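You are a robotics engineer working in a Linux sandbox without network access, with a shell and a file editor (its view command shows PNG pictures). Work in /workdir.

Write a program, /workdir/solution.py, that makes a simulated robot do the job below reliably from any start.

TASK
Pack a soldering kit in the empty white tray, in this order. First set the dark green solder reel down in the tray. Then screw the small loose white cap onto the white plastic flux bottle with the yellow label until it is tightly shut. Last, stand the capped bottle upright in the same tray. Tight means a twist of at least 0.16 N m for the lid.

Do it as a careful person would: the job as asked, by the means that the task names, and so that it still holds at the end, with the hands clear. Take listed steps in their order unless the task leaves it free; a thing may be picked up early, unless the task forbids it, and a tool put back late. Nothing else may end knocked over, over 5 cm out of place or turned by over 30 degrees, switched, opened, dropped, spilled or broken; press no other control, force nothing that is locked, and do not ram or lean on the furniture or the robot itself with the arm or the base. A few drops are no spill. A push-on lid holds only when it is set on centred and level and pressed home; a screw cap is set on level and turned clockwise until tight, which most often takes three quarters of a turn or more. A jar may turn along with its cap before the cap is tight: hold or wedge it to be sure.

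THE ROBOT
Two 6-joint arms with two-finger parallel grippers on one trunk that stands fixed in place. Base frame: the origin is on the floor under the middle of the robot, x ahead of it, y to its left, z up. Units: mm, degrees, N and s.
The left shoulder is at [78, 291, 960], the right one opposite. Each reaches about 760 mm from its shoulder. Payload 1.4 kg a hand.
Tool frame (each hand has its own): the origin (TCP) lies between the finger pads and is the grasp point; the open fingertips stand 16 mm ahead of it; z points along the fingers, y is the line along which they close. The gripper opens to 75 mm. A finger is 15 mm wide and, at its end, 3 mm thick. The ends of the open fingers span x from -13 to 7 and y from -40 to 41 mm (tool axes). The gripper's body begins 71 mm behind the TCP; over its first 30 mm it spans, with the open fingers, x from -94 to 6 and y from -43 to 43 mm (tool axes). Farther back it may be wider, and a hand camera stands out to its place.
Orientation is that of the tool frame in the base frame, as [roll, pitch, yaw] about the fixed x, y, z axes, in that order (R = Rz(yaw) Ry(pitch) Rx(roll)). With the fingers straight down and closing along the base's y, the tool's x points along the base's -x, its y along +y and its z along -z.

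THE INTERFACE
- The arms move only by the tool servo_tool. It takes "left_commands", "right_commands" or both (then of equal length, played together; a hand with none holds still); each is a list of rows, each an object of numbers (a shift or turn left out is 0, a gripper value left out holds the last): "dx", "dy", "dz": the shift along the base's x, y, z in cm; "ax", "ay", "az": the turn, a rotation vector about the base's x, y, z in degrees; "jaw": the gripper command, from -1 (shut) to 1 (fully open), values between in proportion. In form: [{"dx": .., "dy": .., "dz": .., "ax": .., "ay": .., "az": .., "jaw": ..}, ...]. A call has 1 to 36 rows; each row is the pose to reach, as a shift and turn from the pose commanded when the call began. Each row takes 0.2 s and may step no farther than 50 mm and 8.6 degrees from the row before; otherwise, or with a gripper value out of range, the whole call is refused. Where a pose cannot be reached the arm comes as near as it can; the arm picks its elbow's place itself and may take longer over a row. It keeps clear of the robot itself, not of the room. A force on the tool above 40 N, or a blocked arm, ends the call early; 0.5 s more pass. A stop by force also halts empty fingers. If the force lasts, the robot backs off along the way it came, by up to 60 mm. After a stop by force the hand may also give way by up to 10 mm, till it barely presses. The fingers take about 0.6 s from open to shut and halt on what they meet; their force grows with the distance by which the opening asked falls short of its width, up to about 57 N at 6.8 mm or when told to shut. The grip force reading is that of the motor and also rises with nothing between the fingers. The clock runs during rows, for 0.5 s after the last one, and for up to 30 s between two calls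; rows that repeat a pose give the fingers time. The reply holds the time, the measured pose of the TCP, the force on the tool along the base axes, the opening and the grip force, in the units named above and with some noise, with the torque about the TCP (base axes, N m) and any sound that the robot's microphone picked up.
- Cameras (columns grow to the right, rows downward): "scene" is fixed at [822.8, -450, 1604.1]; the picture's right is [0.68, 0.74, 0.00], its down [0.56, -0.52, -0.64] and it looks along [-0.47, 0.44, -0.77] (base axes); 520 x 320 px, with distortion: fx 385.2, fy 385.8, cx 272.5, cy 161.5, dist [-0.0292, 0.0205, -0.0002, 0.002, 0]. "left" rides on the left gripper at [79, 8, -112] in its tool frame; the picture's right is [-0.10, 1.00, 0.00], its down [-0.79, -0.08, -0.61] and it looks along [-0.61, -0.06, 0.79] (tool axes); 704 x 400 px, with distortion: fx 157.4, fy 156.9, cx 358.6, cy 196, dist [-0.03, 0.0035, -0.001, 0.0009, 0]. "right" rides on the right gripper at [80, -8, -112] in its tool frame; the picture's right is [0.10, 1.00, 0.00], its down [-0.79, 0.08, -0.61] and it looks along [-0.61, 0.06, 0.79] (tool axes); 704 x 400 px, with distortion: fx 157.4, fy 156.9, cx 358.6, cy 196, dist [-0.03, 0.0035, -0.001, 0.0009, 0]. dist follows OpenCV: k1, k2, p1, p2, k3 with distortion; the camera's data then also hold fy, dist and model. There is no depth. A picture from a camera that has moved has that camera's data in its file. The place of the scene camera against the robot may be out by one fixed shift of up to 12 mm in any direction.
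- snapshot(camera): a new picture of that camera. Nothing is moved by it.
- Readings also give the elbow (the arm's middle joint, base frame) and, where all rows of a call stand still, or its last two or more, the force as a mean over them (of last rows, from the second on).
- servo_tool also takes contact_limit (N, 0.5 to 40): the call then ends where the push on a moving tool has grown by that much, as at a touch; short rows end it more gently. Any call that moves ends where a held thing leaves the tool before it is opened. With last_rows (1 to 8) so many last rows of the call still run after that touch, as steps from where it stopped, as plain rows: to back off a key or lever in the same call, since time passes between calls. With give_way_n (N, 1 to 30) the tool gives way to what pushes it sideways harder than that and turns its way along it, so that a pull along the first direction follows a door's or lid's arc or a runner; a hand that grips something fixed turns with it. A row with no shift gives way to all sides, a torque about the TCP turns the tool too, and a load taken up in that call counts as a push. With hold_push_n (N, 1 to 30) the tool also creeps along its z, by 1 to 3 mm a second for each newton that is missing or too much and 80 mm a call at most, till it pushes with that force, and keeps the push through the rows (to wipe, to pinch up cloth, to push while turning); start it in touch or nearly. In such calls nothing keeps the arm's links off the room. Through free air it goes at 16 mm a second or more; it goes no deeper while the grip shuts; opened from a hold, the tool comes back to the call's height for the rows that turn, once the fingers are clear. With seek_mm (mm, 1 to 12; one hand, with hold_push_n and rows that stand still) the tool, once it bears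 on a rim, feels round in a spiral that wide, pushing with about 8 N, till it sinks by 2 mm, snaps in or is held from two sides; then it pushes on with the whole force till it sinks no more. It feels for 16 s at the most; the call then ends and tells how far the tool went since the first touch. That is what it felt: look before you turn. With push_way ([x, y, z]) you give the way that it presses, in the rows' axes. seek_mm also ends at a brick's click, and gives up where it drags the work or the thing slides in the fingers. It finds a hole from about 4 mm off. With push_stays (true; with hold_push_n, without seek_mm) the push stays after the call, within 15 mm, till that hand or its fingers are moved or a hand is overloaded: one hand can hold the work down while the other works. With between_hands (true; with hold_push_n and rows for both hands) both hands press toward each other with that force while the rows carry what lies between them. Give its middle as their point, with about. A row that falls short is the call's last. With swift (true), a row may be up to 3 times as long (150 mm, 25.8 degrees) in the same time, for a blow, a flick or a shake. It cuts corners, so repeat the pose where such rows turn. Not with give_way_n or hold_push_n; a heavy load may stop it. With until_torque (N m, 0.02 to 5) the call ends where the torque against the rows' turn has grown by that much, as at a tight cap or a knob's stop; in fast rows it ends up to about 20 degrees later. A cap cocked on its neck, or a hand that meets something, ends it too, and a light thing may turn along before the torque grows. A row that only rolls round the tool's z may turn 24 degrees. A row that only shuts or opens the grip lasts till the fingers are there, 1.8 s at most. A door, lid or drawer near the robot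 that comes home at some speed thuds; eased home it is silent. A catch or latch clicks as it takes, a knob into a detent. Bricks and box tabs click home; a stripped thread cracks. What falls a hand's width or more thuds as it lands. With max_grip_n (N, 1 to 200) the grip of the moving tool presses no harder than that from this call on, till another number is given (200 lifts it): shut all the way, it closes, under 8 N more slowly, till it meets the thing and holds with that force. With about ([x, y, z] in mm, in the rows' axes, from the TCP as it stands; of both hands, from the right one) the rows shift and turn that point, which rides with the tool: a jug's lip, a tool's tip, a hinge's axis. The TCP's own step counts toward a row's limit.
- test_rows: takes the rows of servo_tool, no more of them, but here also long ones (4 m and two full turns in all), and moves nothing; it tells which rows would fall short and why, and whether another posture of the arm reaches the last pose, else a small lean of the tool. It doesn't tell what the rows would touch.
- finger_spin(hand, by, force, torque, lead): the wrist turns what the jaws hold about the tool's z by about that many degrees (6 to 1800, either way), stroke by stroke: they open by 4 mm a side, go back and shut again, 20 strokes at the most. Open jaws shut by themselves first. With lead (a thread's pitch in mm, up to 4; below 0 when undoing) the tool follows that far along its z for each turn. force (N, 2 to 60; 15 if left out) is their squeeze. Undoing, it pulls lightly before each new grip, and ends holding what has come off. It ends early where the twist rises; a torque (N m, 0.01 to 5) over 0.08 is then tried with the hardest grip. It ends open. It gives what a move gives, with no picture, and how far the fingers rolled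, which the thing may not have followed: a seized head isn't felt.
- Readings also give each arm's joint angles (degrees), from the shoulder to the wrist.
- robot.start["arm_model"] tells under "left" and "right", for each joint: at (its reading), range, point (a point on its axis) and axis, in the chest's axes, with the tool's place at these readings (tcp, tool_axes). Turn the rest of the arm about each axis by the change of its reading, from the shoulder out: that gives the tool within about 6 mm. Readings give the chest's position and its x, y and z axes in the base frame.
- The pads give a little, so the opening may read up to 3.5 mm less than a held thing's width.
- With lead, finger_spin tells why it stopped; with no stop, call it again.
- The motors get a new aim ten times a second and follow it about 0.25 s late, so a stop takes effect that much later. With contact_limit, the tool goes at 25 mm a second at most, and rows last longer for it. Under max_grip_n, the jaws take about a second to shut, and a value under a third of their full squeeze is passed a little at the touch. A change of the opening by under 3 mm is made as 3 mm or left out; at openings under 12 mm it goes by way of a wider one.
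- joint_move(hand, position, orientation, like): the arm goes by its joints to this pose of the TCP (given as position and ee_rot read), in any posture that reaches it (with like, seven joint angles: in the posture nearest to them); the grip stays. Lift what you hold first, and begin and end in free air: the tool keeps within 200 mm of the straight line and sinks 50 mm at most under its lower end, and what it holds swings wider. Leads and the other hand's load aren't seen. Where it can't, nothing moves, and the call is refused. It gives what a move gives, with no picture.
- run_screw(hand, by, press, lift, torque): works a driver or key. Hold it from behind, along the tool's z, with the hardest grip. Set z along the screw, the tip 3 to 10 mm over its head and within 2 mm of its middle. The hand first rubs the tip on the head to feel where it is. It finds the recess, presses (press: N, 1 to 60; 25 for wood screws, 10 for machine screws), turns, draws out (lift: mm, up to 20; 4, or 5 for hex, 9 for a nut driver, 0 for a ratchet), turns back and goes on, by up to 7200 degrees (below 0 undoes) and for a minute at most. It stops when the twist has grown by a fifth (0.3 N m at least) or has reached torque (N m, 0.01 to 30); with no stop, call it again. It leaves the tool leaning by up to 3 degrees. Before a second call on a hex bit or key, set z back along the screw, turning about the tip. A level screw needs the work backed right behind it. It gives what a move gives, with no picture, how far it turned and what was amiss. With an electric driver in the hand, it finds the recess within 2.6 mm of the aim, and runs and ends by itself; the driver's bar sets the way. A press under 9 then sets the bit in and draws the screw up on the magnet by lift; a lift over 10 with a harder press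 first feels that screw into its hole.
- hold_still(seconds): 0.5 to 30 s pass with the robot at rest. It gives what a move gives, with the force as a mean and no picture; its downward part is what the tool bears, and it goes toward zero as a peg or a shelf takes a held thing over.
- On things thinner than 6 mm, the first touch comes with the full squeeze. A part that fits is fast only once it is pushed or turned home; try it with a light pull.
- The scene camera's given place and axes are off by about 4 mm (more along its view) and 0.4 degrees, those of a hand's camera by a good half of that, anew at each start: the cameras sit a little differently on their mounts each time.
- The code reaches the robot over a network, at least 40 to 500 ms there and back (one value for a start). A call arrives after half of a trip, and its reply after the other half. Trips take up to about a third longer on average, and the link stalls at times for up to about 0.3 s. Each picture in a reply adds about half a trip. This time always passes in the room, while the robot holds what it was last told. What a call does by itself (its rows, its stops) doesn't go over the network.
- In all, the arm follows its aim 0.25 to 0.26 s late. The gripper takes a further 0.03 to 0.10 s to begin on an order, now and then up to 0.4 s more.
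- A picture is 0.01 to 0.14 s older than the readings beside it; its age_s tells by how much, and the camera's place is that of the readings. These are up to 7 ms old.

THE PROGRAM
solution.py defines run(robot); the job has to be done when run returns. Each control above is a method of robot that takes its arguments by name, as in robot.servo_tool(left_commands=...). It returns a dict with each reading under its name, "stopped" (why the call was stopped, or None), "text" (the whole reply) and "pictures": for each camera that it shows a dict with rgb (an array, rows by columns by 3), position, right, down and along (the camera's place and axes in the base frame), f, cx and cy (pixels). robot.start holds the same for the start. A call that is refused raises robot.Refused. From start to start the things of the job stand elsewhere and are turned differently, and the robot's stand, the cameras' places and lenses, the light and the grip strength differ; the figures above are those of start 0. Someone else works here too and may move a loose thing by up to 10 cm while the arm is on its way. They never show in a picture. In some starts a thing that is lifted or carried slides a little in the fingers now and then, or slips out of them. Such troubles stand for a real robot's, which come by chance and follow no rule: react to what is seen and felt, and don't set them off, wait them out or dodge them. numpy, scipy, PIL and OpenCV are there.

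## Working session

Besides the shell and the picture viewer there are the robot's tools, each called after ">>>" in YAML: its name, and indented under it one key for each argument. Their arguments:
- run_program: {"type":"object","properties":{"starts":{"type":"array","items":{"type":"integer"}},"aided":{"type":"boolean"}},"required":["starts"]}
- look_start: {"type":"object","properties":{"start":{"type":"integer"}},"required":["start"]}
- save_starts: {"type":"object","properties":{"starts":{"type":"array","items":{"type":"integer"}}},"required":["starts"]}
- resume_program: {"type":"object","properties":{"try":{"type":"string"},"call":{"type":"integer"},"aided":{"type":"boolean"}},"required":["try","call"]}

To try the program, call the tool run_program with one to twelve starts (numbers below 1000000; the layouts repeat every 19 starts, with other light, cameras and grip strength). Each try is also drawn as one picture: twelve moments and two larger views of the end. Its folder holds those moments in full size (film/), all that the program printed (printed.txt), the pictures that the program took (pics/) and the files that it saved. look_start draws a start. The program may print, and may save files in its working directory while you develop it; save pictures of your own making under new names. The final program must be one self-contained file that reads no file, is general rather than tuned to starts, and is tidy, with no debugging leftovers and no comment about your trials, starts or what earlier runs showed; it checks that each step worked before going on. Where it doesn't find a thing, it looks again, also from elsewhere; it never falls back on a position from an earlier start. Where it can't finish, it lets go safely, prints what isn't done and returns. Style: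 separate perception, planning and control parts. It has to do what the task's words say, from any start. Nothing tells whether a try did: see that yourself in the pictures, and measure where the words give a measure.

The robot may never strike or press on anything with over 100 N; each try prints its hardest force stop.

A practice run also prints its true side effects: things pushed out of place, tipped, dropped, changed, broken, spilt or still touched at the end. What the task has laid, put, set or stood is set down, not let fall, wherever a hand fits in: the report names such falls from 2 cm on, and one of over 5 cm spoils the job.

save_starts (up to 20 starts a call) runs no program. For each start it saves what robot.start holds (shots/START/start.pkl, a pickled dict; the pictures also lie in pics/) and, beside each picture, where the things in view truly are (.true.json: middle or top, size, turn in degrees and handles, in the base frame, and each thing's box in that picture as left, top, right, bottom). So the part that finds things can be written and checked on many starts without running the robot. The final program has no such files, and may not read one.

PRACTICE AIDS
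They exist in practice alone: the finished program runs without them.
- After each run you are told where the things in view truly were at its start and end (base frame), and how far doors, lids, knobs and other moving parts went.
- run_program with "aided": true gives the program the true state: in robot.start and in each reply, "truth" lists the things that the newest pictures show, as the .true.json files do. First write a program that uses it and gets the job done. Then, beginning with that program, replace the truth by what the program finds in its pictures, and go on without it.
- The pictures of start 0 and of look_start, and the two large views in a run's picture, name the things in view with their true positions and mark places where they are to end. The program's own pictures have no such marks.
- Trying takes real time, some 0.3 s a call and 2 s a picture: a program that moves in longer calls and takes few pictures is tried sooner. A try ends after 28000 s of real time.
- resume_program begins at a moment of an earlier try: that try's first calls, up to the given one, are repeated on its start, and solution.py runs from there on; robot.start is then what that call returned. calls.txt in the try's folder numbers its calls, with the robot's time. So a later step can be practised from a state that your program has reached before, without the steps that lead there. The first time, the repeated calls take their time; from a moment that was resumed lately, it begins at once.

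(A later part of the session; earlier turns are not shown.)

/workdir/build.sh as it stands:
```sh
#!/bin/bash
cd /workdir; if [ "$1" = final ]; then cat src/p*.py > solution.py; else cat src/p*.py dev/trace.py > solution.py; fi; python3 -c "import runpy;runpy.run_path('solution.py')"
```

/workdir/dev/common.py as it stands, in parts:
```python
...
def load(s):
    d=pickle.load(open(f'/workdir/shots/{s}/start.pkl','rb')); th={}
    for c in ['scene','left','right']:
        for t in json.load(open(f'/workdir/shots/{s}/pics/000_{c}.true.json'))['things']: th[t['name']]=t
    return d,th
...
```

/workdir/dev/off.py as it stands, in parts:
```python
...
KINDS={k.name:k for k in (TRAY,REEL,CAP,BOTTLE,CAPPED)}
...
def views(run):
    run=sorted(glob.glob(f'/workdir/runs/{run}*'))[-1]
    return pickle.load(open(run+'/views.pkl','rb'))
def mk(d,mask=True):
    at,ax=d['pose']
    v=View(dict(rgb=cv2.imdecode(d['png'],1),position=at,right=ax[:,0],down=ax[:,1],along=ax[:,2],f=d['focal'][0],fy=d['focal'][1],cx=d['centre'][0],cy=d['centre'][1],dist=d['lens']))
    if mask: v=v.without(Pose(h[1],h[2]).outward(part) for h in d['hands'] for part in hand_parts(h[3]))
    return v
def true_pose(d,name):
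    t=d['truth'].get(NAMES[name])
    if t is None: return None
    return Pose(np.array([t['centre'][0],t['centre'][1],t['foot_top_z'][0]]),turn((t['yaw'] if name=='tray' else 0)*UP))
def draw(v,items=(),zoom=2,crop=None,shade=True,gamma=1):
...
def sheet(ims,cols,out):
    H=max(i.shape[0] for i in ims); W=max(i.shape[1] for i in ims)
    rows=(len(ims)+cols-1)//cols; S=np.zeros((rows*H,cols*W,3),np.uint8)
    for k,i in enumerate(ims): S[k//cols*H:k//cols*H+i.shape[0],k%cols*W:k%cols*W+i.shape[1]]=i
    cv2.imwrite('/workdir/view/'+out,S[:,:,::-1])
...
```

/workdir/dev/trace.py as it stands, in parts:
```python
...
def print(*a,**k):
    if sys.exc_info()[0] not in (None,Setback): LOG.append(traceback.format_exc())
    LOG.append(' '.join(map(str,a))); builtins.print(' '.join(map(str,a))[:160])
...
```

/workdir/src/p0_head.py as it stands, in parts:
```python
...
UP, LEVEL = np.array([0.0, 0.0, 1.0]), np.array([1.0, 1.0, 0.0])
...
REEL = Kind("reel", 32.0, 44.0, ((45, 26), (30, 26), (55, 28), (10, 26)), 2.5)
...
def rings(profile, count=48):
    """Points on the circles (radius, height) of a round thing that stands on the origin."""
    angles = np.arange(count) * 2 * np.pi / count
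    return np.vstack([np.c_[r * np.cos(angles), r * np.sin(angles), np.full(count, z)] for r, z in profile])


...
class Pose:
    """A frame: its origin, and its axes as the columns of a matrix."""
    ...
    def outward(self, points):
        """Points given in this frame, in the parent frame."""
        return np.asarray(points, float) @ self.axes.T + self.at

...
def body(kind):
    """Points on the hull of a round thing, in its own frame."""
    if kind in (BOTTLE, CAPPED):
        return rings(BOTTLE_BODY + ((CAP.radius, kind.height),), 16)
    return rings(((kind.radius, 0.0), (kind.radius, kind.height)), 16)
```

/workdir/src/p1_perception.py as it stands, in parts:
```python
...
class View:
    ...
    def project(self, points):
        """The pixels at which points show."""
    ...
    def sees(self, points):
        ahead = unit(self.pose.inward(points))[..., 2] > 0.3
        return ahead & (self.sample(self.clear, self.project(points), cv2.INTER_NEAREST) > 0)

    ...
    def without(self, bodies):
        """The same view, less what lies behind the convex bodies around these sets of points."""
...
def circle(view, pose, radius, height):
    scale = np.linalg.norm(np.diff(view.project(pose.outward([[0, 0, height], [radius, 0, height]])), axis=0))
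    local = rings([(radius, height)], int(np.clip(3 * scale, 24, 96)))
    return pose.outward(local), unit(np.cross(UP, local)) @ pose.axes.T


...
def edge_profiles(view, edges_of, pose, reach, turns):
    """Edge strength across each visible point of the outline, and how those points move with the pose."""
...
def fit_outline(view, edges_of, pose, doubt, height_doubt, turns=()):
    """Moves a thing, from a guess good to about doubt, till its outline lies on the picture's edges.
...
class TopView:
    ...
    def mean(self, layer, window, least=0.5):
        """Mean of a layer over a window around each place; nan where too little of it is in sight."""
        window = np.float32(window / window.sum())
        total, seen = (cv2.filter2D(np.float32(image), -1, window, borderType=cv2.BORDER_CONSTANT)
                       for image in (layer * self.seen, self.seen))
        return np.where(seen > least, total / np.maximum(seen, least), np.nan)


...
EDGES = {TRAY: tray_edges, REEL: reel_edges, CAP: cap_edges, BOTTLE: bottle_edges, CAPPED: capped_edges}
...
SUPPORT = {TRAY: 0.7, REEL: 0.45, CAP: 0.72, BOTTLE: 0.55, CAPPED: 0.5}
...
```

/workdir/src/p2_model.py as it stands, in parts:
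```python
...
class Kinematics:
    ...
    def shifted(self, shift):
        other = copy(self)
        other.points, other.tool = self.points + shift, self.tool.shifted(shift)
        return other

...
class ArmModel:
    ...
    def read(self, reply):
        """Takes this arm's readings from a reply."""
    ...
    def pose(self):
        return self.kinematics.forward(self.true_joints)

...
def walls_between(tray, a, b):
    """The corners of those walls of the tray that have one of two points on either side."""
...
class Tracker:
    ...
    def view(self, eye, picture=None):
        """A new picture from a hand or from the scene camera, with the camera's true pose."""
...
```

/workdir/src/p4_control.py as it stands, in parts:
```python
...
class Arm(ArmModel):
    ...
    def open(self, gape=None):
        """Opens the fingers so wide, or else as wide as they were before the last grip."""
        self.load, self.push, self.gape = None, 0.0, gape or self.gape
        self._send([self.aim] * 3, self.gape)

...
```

View /workdir/runs/034_start88/film.png

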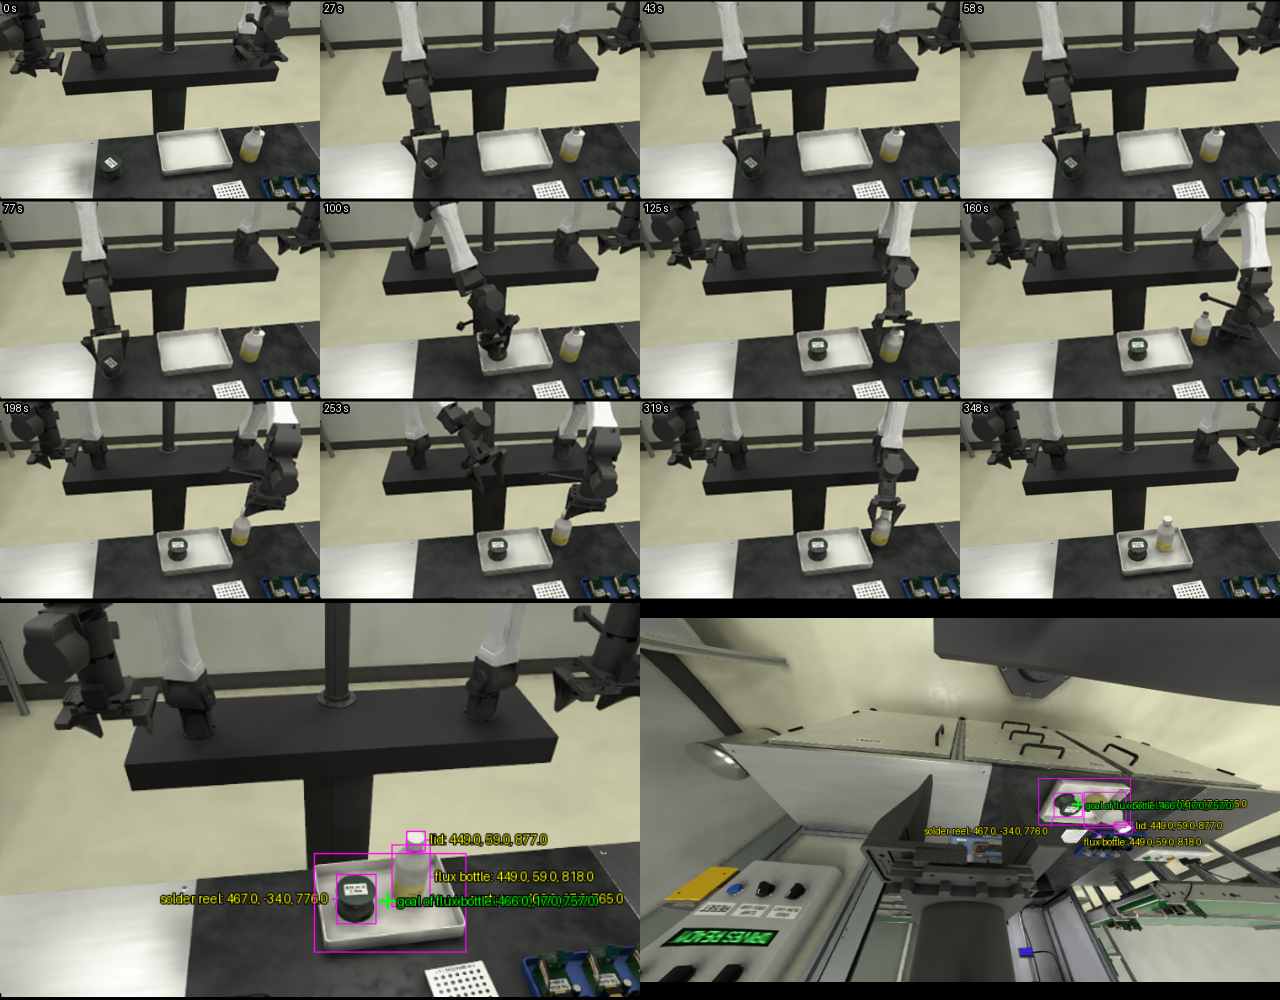

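```bash
cd /workdir && ls runs/034_start88 runs/034_start88/pics | head -70; sed -n 1,75p runs/034_start88/calls.txt | cut -c1-110; cat dev/off.py; cat dev/replay.py
```

```text
runs/034_start88:
calls.txt
film
film.png
pics
printed.txt
solution.py

runs/034_start88/pics:
000_left.json
000_left.png
000_right.json
000_right.png
000_scene.json
000_scene.png
002_left.json
002_left.png
005_left.json
005_left.png
007_left.json
007_left.png
010_right.json
010_right.png
012_right.json
012_right.png
015_right.json
015_right.png
019_right.json
019_right.png
025_scene.json
025_scene.png
027_scene.json
027_scene.png
031_right.json
031_right.png
037_scene.json
037_scene.png
039_scene.json
039_scene.png
043_right.json
043_right.png
046_right.json
046_right.png
052_scene.json
052_scene.png
054_scene.json
054_scene.png
058_right.json
058_right.png
061_right.json
061_right.png
065_right.json
065_right.png
071_right.json
071_right.png
073_right.json
073_right.png
076_right.json
076_right.png
078_right.json
078_right.png
085_right.json
085_right.png
090_left.json
090_left.png
093_left.json
093_left.png
098_left.json
098_left.png
105_left.json
1 3.4 s servo_tool
2 3.5 s snapshot
3 7.0 s servo_tool
4 7.0 s snapshot
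5 9.6 s servo_tool
6 9.7 s snapshot
7 15.0 s servo_tool
8 15.1 s snapshot
9 18.5 s servo_tool
10 18.6 s snapshot
11 21.2 s servo_tool
12 21.3 s snapshot
13 22.8 s servo_tool
14 27.3 s servo_tool
15 27.4 s snapshot
16 29.1 s servo_tool
17 29.9 s servo_tool
18 31.1 s servo_tool
19 32.7 s servo_tool
20 32.8 s snapshot
21 36.8 s servo_tool
22 36.9 s snapshot
23 38.4 s servo_tool
24 42.9 s servo_tool
25 43.0 s snapshot
26 44.7 s servo_tool
27 45.5 s servo_tool
28 46.7 s servo_tool
29 48.3 s servo_tool
30 48.4 s snapshot
31 52.3 s servo_tool
32 52.4 s snapshot
33 54.0 s servo_tool
34 58.4 s servo_tool
35 58.5 s snapshot
36 60.0 s servo_tool
37 61.2 s servo_tool
38 61.3 s snapshot
39 63.0 s servo_tool
40 63.8 s servo_tool
41 65.0 s servo_tool
42 66.6 s servo_tool
43 66.7 s snapshot
44 70.6 s servo_tool
45 70.8 s snapshot
46 72.4 s servo_tool
47 76.8 s servo_tool
48 76.9 s snapshot
49 78.6 s servo_tool
50 79.8 s servo_tool
51 79.9 s snapshot
52 81.3 s servo_tool
53 82.6 s servo_tool
54 82.7 s snapshot
55 84.2 s servo_tool
56 85.6 s servo_tool
57 86.8 s servo_tool
58 88.0 s servo_tool
59 88.1 s snapshot
60 89.7 s servo_tool
61 89.8 s snapshot
62 94.1 s servo_tool
63 94.2 s snapshot
64 96.2 s servo_tool
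65 96.3 s snapshot
66 98.4 s servo_tool
67 99.8 s servo_tool
68 100.8 s servo_tool
69 103.1 s servo_tool
70 104.5 s servo_tool
71 104.6 s snapshot
72 110.4 s servo_tool
73 111.6 s servo_tool
74 116.1 s servo_tool
75 116.2 s snapshot
"""offline access to the views of a run"""
import sys, glob, pickle, numpy as np, cv2
np.set_printoptions(suppress=True, precision=2, linewidth=180)
exec(''.join(open(f).read() for f in sorted(glob.glob('/workdir/src/p*.py'))))
KINDS={k.name:k for k in (TRAY,REEL,CAP,BOTTLE,CAPPED)}
NAMES={'tray':'parts tray','reel':'solder reel','cap':'lid','bottle':'flux bottle','capped bottle':'flux bottle'}
def views(run):
    run=sorted(glob.glob(f'/workdir/runs/{run}*'))[-1]
    return pickle.load(open(run+'/views.pkl','rb'))
def mk(d,mask=True):
    at,ax=d['pose']
    v=View(dict(rgb=cv2.imdecode(d['png'],1),position=at,right=ax[:,0],down=ax[:,1],along=ax[:,2],f=d['focal'][0],fy=d['focal'][1],cx=d['centre'][0],cy=d['centre'][1],dist=d['lens']))
    if mask: v=v.without(Pose(h[1],h[2]).outward(part) for h in d['hands'] for part in hand_parts(h[3]))
    return v
def true_pose(d,name):
    t=d['truth'].get(NAMES[name])
    if t is None: return None
    return Pose(np.array([t['centre'][0],t['centre'][1],t['foot_top_z'][0]]),turn((t['yaw'] if name=='tray' else 0)*UP))
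def draw(v,items=(),zoom=2,crop=None,shade=True,gamma=1):
    im=v.rgb.copy()
    if gamma!=1: im=np.uint8(255*(im/255)**gamma)
    im=cv2.resize(im,None,fx=zoom,fy=zoom,interpolation=cv2.INTER_CUBIC)
    if shade:
        for c in cv2.findContours(cv2.resize(v.clear,None,fx=zoom,fy=zoom,interpolation=cv2.INTER_NEAREST),cv2.RETR_LIST,cv2.CHAIN_APPROX_NONE)[0]: cv2.polylines(im,[c],True,(0,120,255),1)
    for kind,pose,col in items:
        for pts,_ in EDGES[kind](v,pose):
            for p in v.project(pts): cv2.circle(im,tuple(np.int32(np.round((p+0.5)*zoom-0.5)).tolist()),0 if zoom<4 else 1,col,-1)
    if crop is not None:
        c,h=crop; c=np.int32((np.array(c)+.5)*zoom); h=int(h*zoom); im=cv2.copyMakeBorder(im,h,h,h,h,0); c=np.clip(c,0,[im.shape[1]-2*h,im.shape[0]-2*h]); im=im[c[1]:c[1]+2*h,c[0]:c[0]+2*h].copy()
    return im
def sheet(ims,cols,out):
    H=max(i.shape[0] for i in ims); W=max(i.shape[1] for i in ims)
    rows=(len(ims)+cols-1)//cols; S=np.zeros((rows*H,cols*W,3),np.uint8)
    for k,i in enumerate(ims): S[k//cols*H:k//cols*H+i.shape[0],k%cols*W:k%cols*W+i.shape[1]]=i
    cv2.imwrite('/workdir/view/'+out,S[:,:,::-1])
def quality(v,kind,p,turns=()):
    s=fit_outline(v,EDGES[kind],p,4,3,[UP] if kind is TRAY else turns)
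    if s is None: return 0,None
    st,off,_,_=edge_profiles(v,EDGES[kind],s.pose,1.5,np.zeros((0,3)))
    return float(np.mean(st[:,len(off)//2]/(st.max(1)+3))),s
def tune(setp,x0,steps,items,rounds=3):
    x=np.array(x0,float); steps=np.array(steps,float)
    def f(x):
        setp(x); return np.mean([quality(*i)[0] for i in items])
    best=f(x); print('start',x,round(best,4))
    for r in range(rounds):
        for k in range(len(x)):
            for sg in (1,-1):
                moved=False
                while True:
                    y=x.copy(); y[k]+=sg*steps[k]; q=f(y)
                    if q>best+2e-4: best,x,moved=q,y,True
                    else: break
                if moved: break
        print(r,x,round(best,4)); steps=steps*0.6
    setp(x); return x
"""replays the recorded views of runs through the tracker"""
exec(open("/workdir/dev/batch.py").read().split("\nif __na"+"me__")[0])
class Fake:
    def __init__(s,st): s.start=st
def start_of(run):
    n=int(run.split('start')[-1]); f=run+'/start.pkl'
    return pickle.load(open(f if os.path.exists(f) else f'/workdir/shots/{n}/start.pkl','rb'))
import os
def replay(run,hook=None):
    p=Packer(Fake(start_of(run))); tr=p.tracker; V=load_views(run); washeld=set(); out=[]
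    if V[1]['cam']=='scene' and V[1]['n']==0: V=[None]+V[1:]
    for i,d in enumerate(V):
        if d is None: continue
        pic=rawpic(run,d); eye=tr.scene
        for a,h in zip(p.arms,d['hands']):
            if d['cam']==a.name:
                eye=a; j=a.nominal.inverse(View(pic).pose*a.given_mount.inverse()); a.joints=j
            else:
                j=a.kinematics.inverse(Pose(h[1],h[2]))
                if j is not None: a.joints=j-a.offsets
            a.opening=h[3]; a.load=h[4] and Load(KINDS[h[4][0]],Pose(h[4][1].copy(),h[4][2]),None)
        kinds=[KINDS[k] for k in d['kinds']]
        if (CAPPED in kinds)!=(CAPPED in tr.kinds):
            tr.exchange(*((BOTTLE,CAPPED) if CAPPED in kinds else (CAPPED,BOTTLE))); tr.note(CAP)
            if CAPPED in kinds and 'capped bottle' in d['places']: tr.note(CAPPED,true_pose(d,'bottle').at)
        held={a.load.kind for a in p.arms if a.load}
        for k in held: tr.note(k)
        for k in washeld-held:
            if k.name in d['places']: tr.note(k,true_pose(d,k.name).at+[2,-2,0])
        washeld=held
        if held and eye is p.right and not eye.load: continue
        if hook: hook(i,d,p,eye,pic)
        seen=tr.study(tr.view(eye,pic),eye)
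        E={k:tr.places[k].at-true_pose(d,k.name).at for k in seen if k not in held and true_pose(d,k.name) is not None}
        yaw=(heading(tr.places[TRAY].axes[:,0])-heading(true_pose(d,'tray').axes[:,0])+90)%180-90 if TRAY in seen else 0
        out.append((i,d['cam'],E,yaw,seen))
    return out
def one(run):
    out=replay(run); E=[(np.linalg.norm(e[:2]),i,c,k.name,e) for i,c,D,_,_ in out for k,e in D.items()]
    cnt={k.name[:4]:sum(k in o[4] for o in out) for k in (TRAY,REEL,CAP,BOTTLE,CAPPED)}
    s=f"{run[-11:]} views {len(out)} {cnt} rms {np.sqrt(np.mean([e[0]**2 for e in E])):.1f} "+' '.join(f'{i}{c[0]}:{k}{np.round(e[:2]).astype(int)}' for d,i,c,k,e in E if d>8)+' '.join(f' {i}{c[0]}:yaw{y:.0f}' for i,c,_,y,_ in out if abs(y)>3)
    return s
if __name__=='__main__':
    from multiprocessing import Pool
    cv2.setNumThreads(1)
    runs=sorted(r for a in sys.argv[1:] for r in glob.glob(f'/workdir/runs/{a}*'))
    with Pool(2) as pool:
        for s in pool.imap(one,runs): print(s,flush=True)
```

```bash
cd /workdir && cat dev/batch.py | head -40; cat runs/034_start88/pics/019_right.json; python3 - <<'E'
import cv2,numpy as np
ims=[]
for r,n in [(88,'019'),(88,'031'),(88,'043'),(88,'046'),(88,'058'),(88,'061')]:
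    im=cv2.imread(f'runs/034_start{r}/pics/{n}_right.png')[40:260,240:480]
    im=np.uint8(255*(im/255)**0.6); im=cv2.resize(im,None,fx=2,fy=2,interpolation=cv2.INTER_CUBIC); cv2.putText(im,n,(5,20),0,.7,(0,255,255),2); ims.append(im)
cv2.imwrite('view/a.png',np.vstack([np.hstack(ims[:3]),np.hstack(ims[3:])]))
E
```

```text
"""batch fit of the true arm offsets, from recorded views and true places"""
exec(open('/workdir/dev/off.py').read())
import json
from scipy.optimize import least_squares
def rawpic(run,d):
    j=json.load(open(d['file'])); j['rgb']=cv2.imdecode(d['png'],1); return j
def load_views(run):
    V=pickle.load(open(run+'/views.pkl','rb')); F=[f for f in sorted(glob.glob(run+'/pics/*.json'),key=lambda f:int(f.split('/')[-1].split('_')[0])) if '/000_' not in f and 'true' not in f]
    k=0
    for d in V:
        if d['n']==0: d['file']=f"{run}/pics/000_{d['cam']}.json"
        else: d['file']=F[k]; k+=1; assert d['cam'] in d['file']
    return V
def collect(run):
    n=int(run.split('start')[-1]); st=pickle.load(open(f'/workdir/shots/{n}/start.pkl','rb'))
    V=load_views(run); out={}
    for side in ('left','right'):
        K=Kinematics(st,side); mount=read_pose(st,side).inverse()*View(st['pictures'][side]).pose; obs=[]
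        for d in V:
            if d['cam']!=side: continue
            tool=View(rawpic(run,d)).pose*mount.inverse()
            j=K.inverse(tool,[heading(tool.at-K.base),40,85,30,90,0])
            if j is None: continue
            v=mk(d); held=[h[4][0] for h in d['hands'] if h[4]]; L=[]
            for name in d['kinds']:
                if name in held or name=='tray' or (held and name in('cap','bottle','capped bottle') and 'capped bottle' in held): continue
                t=true_pose(d,name)
                if t is None or name not in d['places']: continue
                g=Pose(d['places'][name][0])
                if level_distance(g.at,t.at)>30: continue
                s=sight(v,KINDS[name],g,8,3)
                if s and s.support>0.75 and s.visible>0.5: L.append((t.at,s.pose.at-v.pose.at,s.spread))
            r=room_turn(v,1.0)
            if r: obs.append((j,v.pose.axes,L))
        out[side]=(K,mount,obs)
    return out
def fit(K,mount,obs,prior):
    def res(x,parts=False):
        A,B=[],[]
        for j,ax,L in obs:
{"position": [379.3, -263.5, 846.3], "right": [-0.1808, 0.9819, -0.0573], "down": [0.1573, 0.0864, 0.9838], "along": [0.9708, 0.1688, -0.17], "f": 157.4, "cx": 358.6, "cy": 196.0, "fy": 156.9, "dist": [-0.03, 0.0035, -0.001, 0.0009, 0], "model": "radial", "age_s": 0.052}
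```

View /workdir/view/a.png

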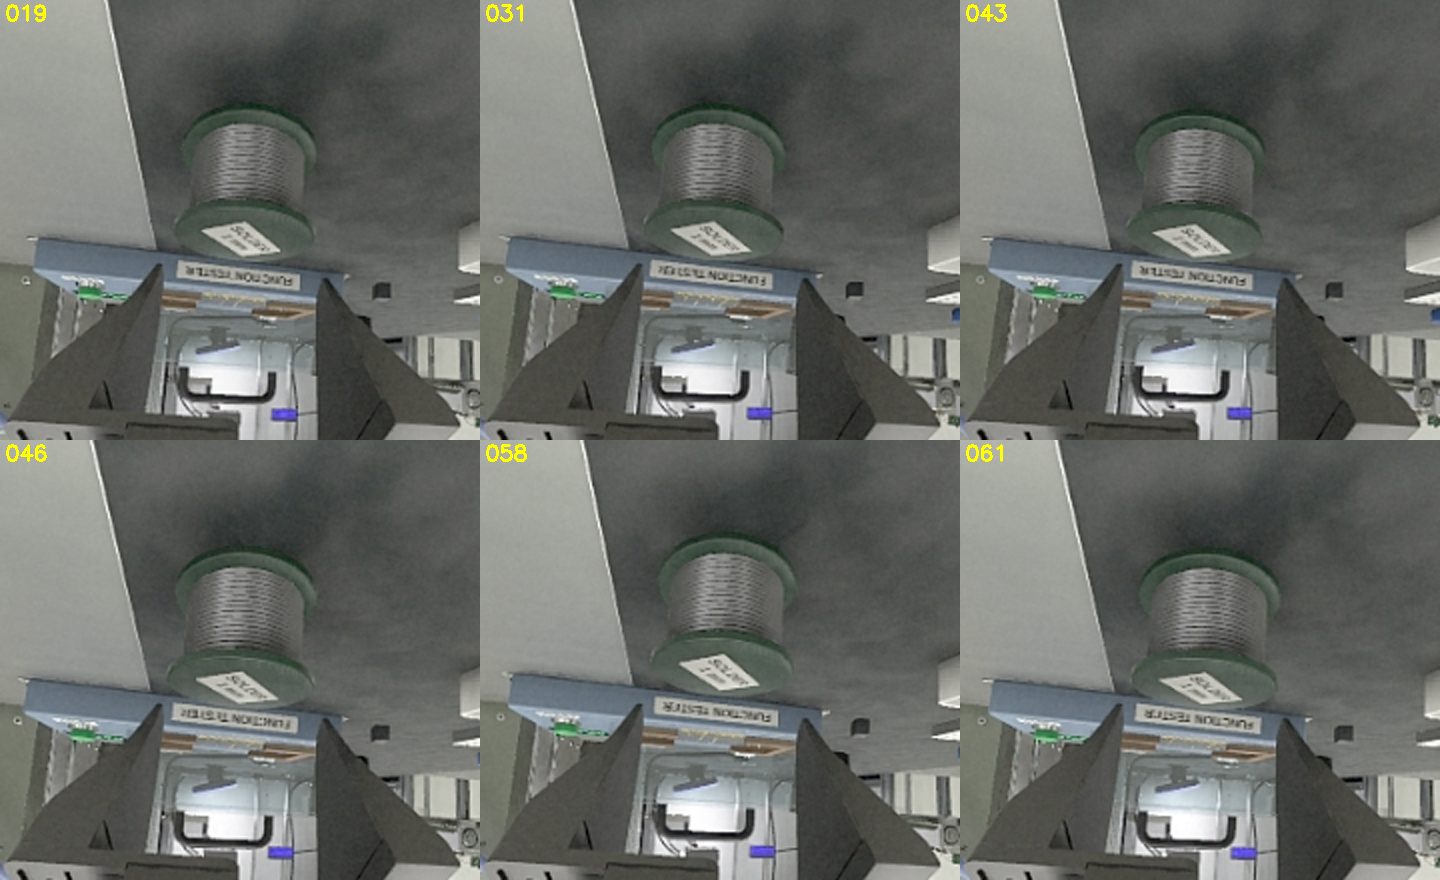

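```bash
cd /workdir && cp solution.py old/final_v1.py && cp -r src old/src_v1 && ./build.sh
```

```text
(no output)
```

>>> run_program:
  starts: [87,88]
  aided: true

```text
start 87: the program ran to its end; ended at 316 s after 177 calls; force stops 0; side effects: none; picture: runs/035_start87/film.png
truly, at the start (base frame, mm): solder reel middle [560.0, -228.0, 772.0], turned -153.0 degrees; parts tray middle [486.0, -13.0, 765.0], turned -85.0 degrees; flux bottle middle [496.0, 170.0, 814.0], turned 95.0 degrees; lid middle [490.0, 239.0, 758.0], turned -90.0 degrees
truly, at the end (base frame, mm): solder reel middle [435.0, -19.0, 776.0], turned -125.0 degrees; parts tray middle [486.0, -13.0, 765.0], turned -85.0 degrees; flux bottle middle [524.0, 5.0, 818.0], turned 74.0 degrees
truly, parts that move: inspect button slides from 0 (shut) to 3 (open) mm: -0 at the start, -0 to -0 on the way, -0 at the end; tester hood turns from 0 (shut) to 92 (open) degrees: -0 at the start, -0 to -0 on the way, -0 at the end; test button slides from 0 (shut) to 3 (open) mm: -0 at the start, -0 to -0 on the way, -0 at the end; tool drawer slides from 0 (shut) to 380 (open) mm: 0 at the start, 0 to 0 on the way, 0 at the end; spares drawer slides from 0 (shut) to 380 (open) mm: 0 at the start, 0 to 0 on the way, 0 at the end; read code button slides from 0 (shut) to 3 (open) mm: -0 at the start, -0 to -0 on the way, -0 at the end; calibrate button slides from 0 (shut) to 3 (open) mm: -0 at the start, -0 to -0 on the way, -0 at the end
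While trying to set the reel down in the tray: the reel is no longer where it was.
The cap is tight: both hands felt at least 0.32 N m.
The kit is packed.

start 88: the program ran to its end; ended at 274 s after 164 calls; force stops 0; side effects: none; picture: runs/035_start88/film.png
truly, at the start (base frame, mm): solder reel middle [511.0, -243.0, 772.0], turned 41.0 degrees; parts tray middle [466.0, 17.0, 765.0], turned -179.0 degrees; flux bottle middle [502.0, 196.0, 814.0], turned 130.0 degrees; lid middle [419.0, 270.0, 758.0], turned -90.0 degrees; calibration plate middle [644.0, 95.0, 757.0], turned -86.0 degrees; power board middle [694.0, 232.0, 781.0], turned -90.0 degrees; power board middle [694.0, 305.0, 781.0], turned -92.0 degrees; board tray middle [694.0, 305.0, 761.0], turned -90.0 degrees
truly, at the end (base frame, mm): solder reel middle [468.0, -32.0, 776.0], turned 108.0 degrees; parts tray middle [466.0, 17.0, 765.0], turned -179.0 degrees; flux bottle middle [453.0, 55.0, 818.0], turned 101.0 degrees; lid middle [453.0, 55.0, 877.0], turned -28.0 degrees
truly, parts that move: inspect button slides from 0 (shut) to 3 (open) mm: -0 at the start, -0 to -0 on the way, -0 at the end; tester hood turns from 0 (shut) to 92 (open) degrees: -0 at the start, -0 to -0 on the way, -0 at the end; test button slides from 0 (shut) to 3 (open) mm: -0 at the start, -0 to -0 on the way, -0 at the end; tool drawer slides from 0 (shut) to 380 (open) mm: 0 at the start, 0 to 0 on the way, 0 at the end; spares drawer slides from 0 (shut) to 380 (open) mm: 0 at the start, 0 to 0 on the way, 0 at the end; read code button slides from 0 (shut) to 3 (open) mm: -0 at the start, -0 to -0 on the way, -0 at the end; stock cupboard door turns from 0 (shut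) to 110 (open) degrees: 0 at the start, 0 to 0 on the way, 0 at the end
The cap is tight: both hands felt at least 0.37 N m.
The kit is packed.
```

```bash
cd /workdir && grep -l "no longer where" runs/03[1-5]*/printed.txt; for r in 035_start87 033_start68 033_start76; do echo == $r; sed -n '/pack reel/,/no longer/p' runs/$r/trace.txt | head -14 | cut -c1-170; done
cat > dev/reelset.py <<'E'
"""close views of the reel, with truth"""
exec(open('/workdir/dev/off.py').read())
import os
def dataset(pats=('028','029','030','031','032','033','035')):
    out=[]
    for pat in pats:
        for run in sorted(glob.glob(f'/workdir/runs/{pat}*')):
            if not os.path.exists(run+'/views.pkl'): continue
            for i,d in enumerate(pickle.load(open(run+'/views.pkl','rb'))):
                t=true_pose(d,'reel')
                if t is None or d['cam']=='scene': continue
                if np.linalg.norm(t.at-d['pose'][0])<230: out.append((run[-11:],i,d))
    return out
if __name__=='__main__':
    D=dataset(); pickle.dump(D,open('/tmp/reelset.pkl','wb')); print(len(D))
E
python3 dev/reelset.py
```

```text
runs/031_start47/printed.txt
runs/031_start48/printed.txt
runs/031_start50/printed.txt
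runs/031_start53/printed.txt
runs/033_start68/printed.txt
runs/033_start76/printed.txt
runs/034_start86/printed.txt
runs/034_start87/printed.txt
runs/034_start88/printed.txt
runs/035_start87/printed.txt
== 035_start87
  23.5  pack reel [12]
  23.5   transfer reel  [12]
  23.5    take reel  [12]
  25.2     travel right [ 559.3 -228.7  824. ] [13]
  29.6     look 9 right reel[ 0.9 -0.2  0. ] tray[-1.7 -1.5  0. ] 
  34.2     look 10 right tray[-1.7 -1.2  0. ] 
While trying to set the reel down in the tray: the reel is no longer where it was.
  44.5  pack reel [26]
  44.5   transfer reel  [26]
  44.5    take reel  [26]
  46.4     travel right [ 560.3 -228.7  824. ] [27]
  50.9     look 13 right reel[ 0.9 -1.4  0. ] tray[-1.6 -0.8  0. ] 
  53.3     look 14 right reel[ 1.4 -2.7  0. ] tray[-1.5 -0.5  0. ] 
  57.0     look 15 right reel[ 5.3 -2.   0. ] tray[-1.7 -0.6  0. ] 
== 033_start68
  24.6  pack reel [12]
  24.6   transfer reel  [12]
  24.6    take reel  [12]
  26.9     travel right [ 559.7 -229.2  824. ] [13]
  31.4         * call 14 solder reel [507.0, -245.0, 772.0] tilt 0 yaw -151.0
  31.4     look 9 right tray[-0.6 -1.3  0. ] 
While trying to set the reel down in the tray: the reel is no longer where it was.
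  42.6  pack reel [22]
  42.6   transfer reel  [22]
  42.6    take reel  [22]
  44.7     travel right [ 505.5 -246.8  824. ] [23]
  49.3     look 12 right bottle[-2.1 -2.5  0. ] reel[ 1.4 -0.5  0. ] tray[-0.8 -1.1  0. ] 
  51.5     look 13 right bottle[-0.5 -0.8  0. ] reel[-0.3 -0.9  0. ] tray[-0.7 -0.9  0. ] 
  55.2     look 14 right bottle[-1.2 -0.9  0. ] tray[-0.7 -0.6  0. ] 
== 033_start76
  24.6  pack reel [12]
  24.6   transfer reel  [12]
  24.6    take reel  [12]
  26.6     travel right [ 483.7 -223.2  824. ] [13]
  31.2     look 9 right bottle[-1.1  0.5  0. ] tray[-1.7 -0.7  0. ] 
While trying to set the reel down in the tray: the reel is no longer where it was.
  41.6  pack reel [22]
  41.6   transfer reel  [22]
  41.6    take reel  [22]
  43.5     travel right [ 483.9 -227.   824. ] [23]
  48.0     look 12 right bottle[-0.2  0.5  0. ] reel[1.5 0.6 0. ] tray[-1.9 -0.3  0. ] 
  54.2     look 13 right bottle[-0.7  0.3  0. ] reel[-1.3 -0.3  0. ] tray[-2.1 -0.4  0. ] 
  58.9     look 14 right bottle[0.1 0.1 0. ] reel[3.9 0.4 0. ] tray[-2.2 -0.4  0. ] 
  61.0     close_on reel [35]
722
```

```bash
cd /workdir && cat > dev/reelfit.py <<'E'
exec(open('/workdir/dev/off.py').read())
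from multiprocessing import Pool
D=pickle.load(open('/tmp/reelset.pkl','rb'))
def prep(d):
    v=mk(d); t=true_pose(d,'reel'); tray=d['places'].get('tray')
    held=any(h[4] and h[4][0]=='reel' for h in d['hands'])
    covers=walls_between(Pose(*tray),v.pose.at,t.at) if tray else []
    for h in d['hands']:
        if h[4] and h[4][0]!='reel': covers.append((Pose(h[1],h[2])*Pose(h[4][1],h[4][2])).outward(body(KINDS[h[4][0]])))
    return v.without(covers),t,held
def one(k):
    run,i,d=D[k]; v,t,held=prep(d); rng=np.random.default_rng(k)
    ref=[fit_outline(v,EDGES[REEL],t.shifted(s),4,2.5) for s in np.vstack([np.zeros(3),rings([(4,0)],4)])]
    ref=max(filter(None,ref),key=lambda s:s.support,default=None)
    if ref is None or ref.visible<0.35: return None
    res=[]
    for _ in range(4):
        s=fit_outline(v,EDGES[REEL],ref.pose.shifted(rng.normal(0,1,3)*[3,3,2]),8,3)
        res.append((s.support,np.linalg.norm(s.pose.at-ref.pose.at)) if s else (0,99))
    neg=[]
    for s in rings([(30,0),(70,0)],3):
        s=fit_outline(v,EDGES[REEL],ref.pose.shifted(s),8,3)
        if s and s.visible>0.35 and np.linalg.norm(s.pose.at-ref.pose.at)>8: neg.append(s.support)
    return run,i,held,ref.support,ref.visible,ref.pose.at-t.at,res,neg,t.at[2]
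def report():
    cv2.setNumThreads(1)
    with Pool(2) as p: R=[r for r in p.map(one,range(len(D)),8) if r]
    for name,sel in (('bench',lambda r:not r[2] and r[8]<752),('tray',lambda r:not r[2] and r[8]>=752),('held',lambda r:r[2])):
        Q=[r for r in R if sel(r)]; S=np.array([r[3] for r in Q]); T=np.array([x for r in Q for x in r[6]]); N=np.array([x for r in Q for x in r[7]]); Er=np.array([r[5] for r in Q])
        print(name,len(Q),'ref support pct 0,1,5,25,50',np.percentile(S,[0,1,5,25,50]),'| trials rejected',np.mean(T[:,0]<SUPPORT[REEL]).round(3),'wrong accepted',np.mean((T[:,0]>=SUPPORT[REEL])&(T[:,1]>3)).round(3),'| neg pct 50,99,100',np.percentile(N,[50,99,100]),'| err mean',Er.mean(0),'sd',Er.std(0))
    print(' '.join(f'{r[0]}:{r[1]}={r[3]:.2f}' for r in sorted(R,key=lambda r:r[3])[:12]))
    return R
if __name__=='__main__': report()
E
time OMP_NUM_THREADS=1 python3 dev/reelfit.py
```

```text
bench 247 ref support pct 0,1,5,25,50 [0.47 0.51 0.58 0.65 0.74] | trials rejected 0.126 wrong accepted 0.13 | neg pct 50,99,100 [0.25 0.5  0.57] | err mean [ 1.54 -1.11 -0.83] sd [2.24 2.27 1.77]
tray 130 ref support pct 0,1,5,25,50 [0.65 0.66 0.71 0.77 0.82] | trials rejected 0.015 wrong accepted 0.017 | neg pct 50,99,100 [0.28 0.51 0.58] | err mean [ 1.65 -1.55 -1.03] sd [1.98 3.04 0.95]
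held 257 ref support pct 0,1,5,25,50 [0.49 0.53 0.56 0.65 0.7 ] | trials rejected 0.052 wrong accepted 0.298 | neg pct 50,99,100 [0.34 0.58 0.65] | err mean [ 1.81 -0.24  0.07] sd [3.48 2.87 1.66]
033_start76:13=0.47 031_start48:21=0.48 032_start59:16=0.49 033_start76:14=0.50 031_start45:12=0.51 030_start34:10=0.51 030_start41:19=0.53 028_start26:12=0.53 031_start53:31=0.53 032_start64:13=0.53 031_start45:11=0.54 033_start68:14=0.54
real	1m33.565s
user	2m59.420s
sys	0m4.011s
```

```bash
cd /workdir && cat > dev/reelfit2.py <<'E'
exec(open('/workdir/dev/reelfit.py').read().replace("if __name__=='__main__': report()",""))
D=D[::2]
_fit=fit_outline
W=None
def fit_outline(view,*a,**k):
    if not hasattr(view,'alt'):
        view.alt=copy(view); view.alt.colour=W(view.colour)
    return _fit(view.alt,*a,**k)
def rel(c,wb,wg,soft=0):
    b=np.maximum(c[...,0],0); g=c[...,1]/(b+15)
    if soft: g=cv2.GaussianBlur(g,(0,0),soft)
    return np.float32(np.stack([wb*np.log(b+15),wg*g,0*b],-1))
OPT={'a':lambda c:c*np.float32([0.3,2,0.3]),'b':lambda c:c*np.float32([0.15,2,0.0]),'c':lambda c:rel(c,15,120),'d':lambda c:rel(c,25,120,0.7),'e':lambda c:c*np.float32([0.5,3,0.3])}
for k in sys.argv[1:]:
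    W=OPT[k]; print('==',k); report()
E
time OMP_NUM_THREADS=1 python3 dev/reelfit2.py a b c d e
```

```text
== a
bench 122 ref support pct 0,1,5,25,50 [0.51 0.53 0.55 0.61 0.66] | trials rejected 0.008 wrong accepted 0.039 | neg pct 50,99,100 [0.28 0.5  0.6 ] | err mean [ 1.54 -1.15 -0.88] sd [2.28 2.16 1.29]
tray 70 ref support pct 0,1,5,25,50 [0.57 0.58 0.65 0.74 0.79] | trials rejected 0.004 wrong accepted 0.018 | neg pct 50,99,100 [0.28 0.5  0.79] | err mean [ 2.06 -1.18 -1.03] sd [3.01 3.05 0.79]
held 127 ref support pct 0,1,5,25,50 [0.47 0.5  0.56 0.64 0.69] | trials rejected 0.035 wrong accepted 0.122 | neg pct 50,99,100 [0.32 0.55 0.61] | err mean [ 2.08 -0.22 -0.05] sd [2.36 2.73 1.18]
030_start41:13=0.47 032_start59:16=0.49 033_start76:14=0.51 028_start19:11=0.53 028_start20:12=0.53 033_start68:13=0.54 030_start41:19=0.54 033_start68:15=0.54 028_start20:10=0.54 031_start53:25=0.55 030_start38:11=0.55 030_start34:14=0.55
== b
bench 122 ref support pct 0,1,5,25,50 [0.45 0.46 0.49 0.56 0.61] | trials rejected 0.023 wrong accepted 0.008 | neg pct 50,99,100 [0.26 0.48 0.56] | err mean [ 1.53 -1.15 -0.87] sd [2.23 2.16 1.29]
tray 68 ref support pct 0,1,5,25,50 [0.54 0.55 0.61 0.68 0.77] | trials rejected 0.0 wrong accepted 0.011 | neg pct 50,99,100 [0.27 0.47 0.54] | err mean [ 1.78 -0.92 -0.98] sd [2.21 2.71 0.74]
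held 127 ref support pct 0,1,5,25,50 [0.45 0.46 0.5  0.57 0.64] | trials rejected 0.035 wrong accepted 0.079 | neg pct 50,99,100 [0.3  0.51 0.58] | err mean [ 1.94 -0.28  0.02] sd [2.52 2.76 1.23]
030_start41:13=0.45 032_start59:16=0.45 028_start20:10=0.45 030_start30:11=0.46 031_start53:25=0.46 033_start76:19=0.48 030_start38:11=0.48 030_start41:9=0.48 029_start19:11=0.48 033_start76:16=0.49 033_start76:14=0.49 028_start23:12=0.49
== c
bench 122 ref support pct 0,1,5,25,50 [0.46 0.47 0.5  0.56 0.61] | trials rejected 0.01 wrong accepted 0.02 | neg pct 50,99,100 [0.24 0.52 0.55] | err mean [ 1.75 -1.12 -1.18] sd [2.71 2.26 1.39]
tray 69 ref support pct 0,1,5,25,50 [0.5  0.5  0.54 0.62 0.69] | trials rejected 0.014 wrong accepted 0.025 | neg pct 50,99,100 [0.18 0.43 0.47] | err mean [ 2.43 -1.25 -1.62] sd [2.52 3.57 0.92]
held 127 ref support pct 0,1,5,25,50 [0.48 0.49 0.5  0.57 0.62] | trials rejected 0.03 wrong accepted 0.295 | neg pct 50,99,100 [0.28 0.57 0.68] | err mean [ 4.53  0.7  -1.36] sd [3.42 3.66 1.8 ]
033_start76:14=0.46 029_start23:12=0.47 028_start20:10=0.48 030_start41:11=0.48 033_start68:15=0.48 028_start19:11=0.49 033_start76:19=0.49 030_start41:19=0.49 035_start87:15=0.49 030_start34:12=0.49 030_start34:14=0.49 030_start37:16=0.50
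== d
bench 122 ref support pct 0,1,5,25,50 [0.47 0.53 0.58 0.64 0.71] | trials rejected 0.004 wrong accepted 0.012 | neg pct 50,99,100 [0.17 0.48 0.56] | err mean [ 1.72 -1.13 -1.2 ] sd [1.87 2.2  1.01]
tray 70 ref support pct 0,1,5,25,50 [0.54 0.54 0.59 0.72 0.76] | trials rejected 0.011 wrong accepted 0.025 | neg pct 50,99,100 [0.16 0.47 0.55] | err mean [ 2.49 -1.29 -1.41] sd [2.9  3.38 0.84]
held 127 ref support pct 0,1,5,25,50 [0.46 0.48 0.53 0.61 0.68] | trials rejected 0.039 wrong accepted 0.268 | neg pct 50,99,100 [0.26 0.57 0.62] | err mean [ 3.58  0.27 -0.8 ] sd [2.65 3.18 1.23]
031_start45:12=0.46 033_start76:14=0.47 033_start76:19=0.47 031_start53:31=0.50 028_start23:14=0.51 030_start41:19=0.51 031_start48:22=0.53 031_start48:20=0.53 030_start34:10=0.53 033_start70:15=0.53 030_start34:14=0.54 033_start68:48=0.54
== e
bench 122 ref support pct 0,1,5,25,50 [0.56 0.57 0.58 0.64 0.7 ] | trials rejected 0.002 wrong accepted 0.057 | neg pct 50,99,100 [0.37 0.54 0.58] | err mean [ 1.5  -1.15 -0.86] sd [2.33 2.17 1.31]
tray 69 ref support pct 0,1,5,25,50 [0.61 0.61 0.67 0.75 0.8 ] | trials rejected 0.0 wrong accepted 0.004 | neg pct 50,99,100 [0.36 0.54 0.56] | err mean [ 1.81 -1.03 -0.98] sd [2.16 2.71 0.7 ]
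held 127 ref support pct 0,1,5,25,50 [0.52 0.53 0.6  0.66 0.71] | trials rejected 0.012 wrong accepted 0.163 | neg pct 50,99,100 [0.4  0.58 0.67] | err mean [ 2.01 -0.21 -0.02] sd [2.59 2.77 1.25]
030_start41:13=0.52 030_start41:19=0.53 032_start59:16=0.54 033_start68:15=0.56 031_start53:23=0.56 033_start68:13=0.56 033_start76:14=0.57 028_start20:10=0.57 031_start53:15=0.57 031_start53:25=0.58 030_start41:17=0.58 030_start41:9=0.58
real	4m3.152s
user	7m49.301s
sys	0m10.699s
```

```bash
cd /workdir && cat > /tmp/v.py <<'E'
exec(open('/workdir/dev/reelfit.py').read().replace("if __name__=='__main__': report()",""))
pick=[('033_start76',13),('030_start41',13),('035_start87',10),('028_start20',10),('032_start59',16),('033_start68',14)]
ims=[]
for run,i,d in D:
    if (run,i) in pick:
        v,t,held=prep(d); a=copy(v); a.colour=v.colour*np.float32([0.3,2,0.2])
        s=max((fit_outline(a,EDGES[REEL],t.shifted(x),4,2.5) for x in np.vstack([np.zeros(3),rings([(4,0)],4)])),key=lambda s:s.support)
        st,off,_,_=edge_profiles(a,EDGES[REEL],s.pose,1.5,np.zeros((0,3)))
        pts=np.vstack([p for p,_ in EDGES[REEL](a,s.pose)]); pts=pts[a.sees(pts)]
        z=4; im=draw(v,zoom=z,shade=False,gamma=0.6)
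        for p,row in zip(v.project(pts),st):
            col=(0,0,255) if row.max()<3.8 else (255,0,0) if abs(off[row.argmax()])>0.7 else (255,255,0)
            cv2.circle(im,tuple(np.int32(np.round((p+.5)*z-.5)).tolist()),1,col,-1)
        c=np.int32(v.project(s.pose.at+22*UP)*z); h=55*z
        im=cv2.copyMakeBorder(im,h,h,h,h,0)[c[1]:c[1]+2*h,c[0]:c[0]+2*h].copy(); cv2.putText(im,f'{run} {s.support:.2f}',(5,15),0,.5,(255,255,0),1); ims.append(im)
sheet(ims,3,'a.png')
E
python3 /tmp/v.py
```

```text
(no output)
```

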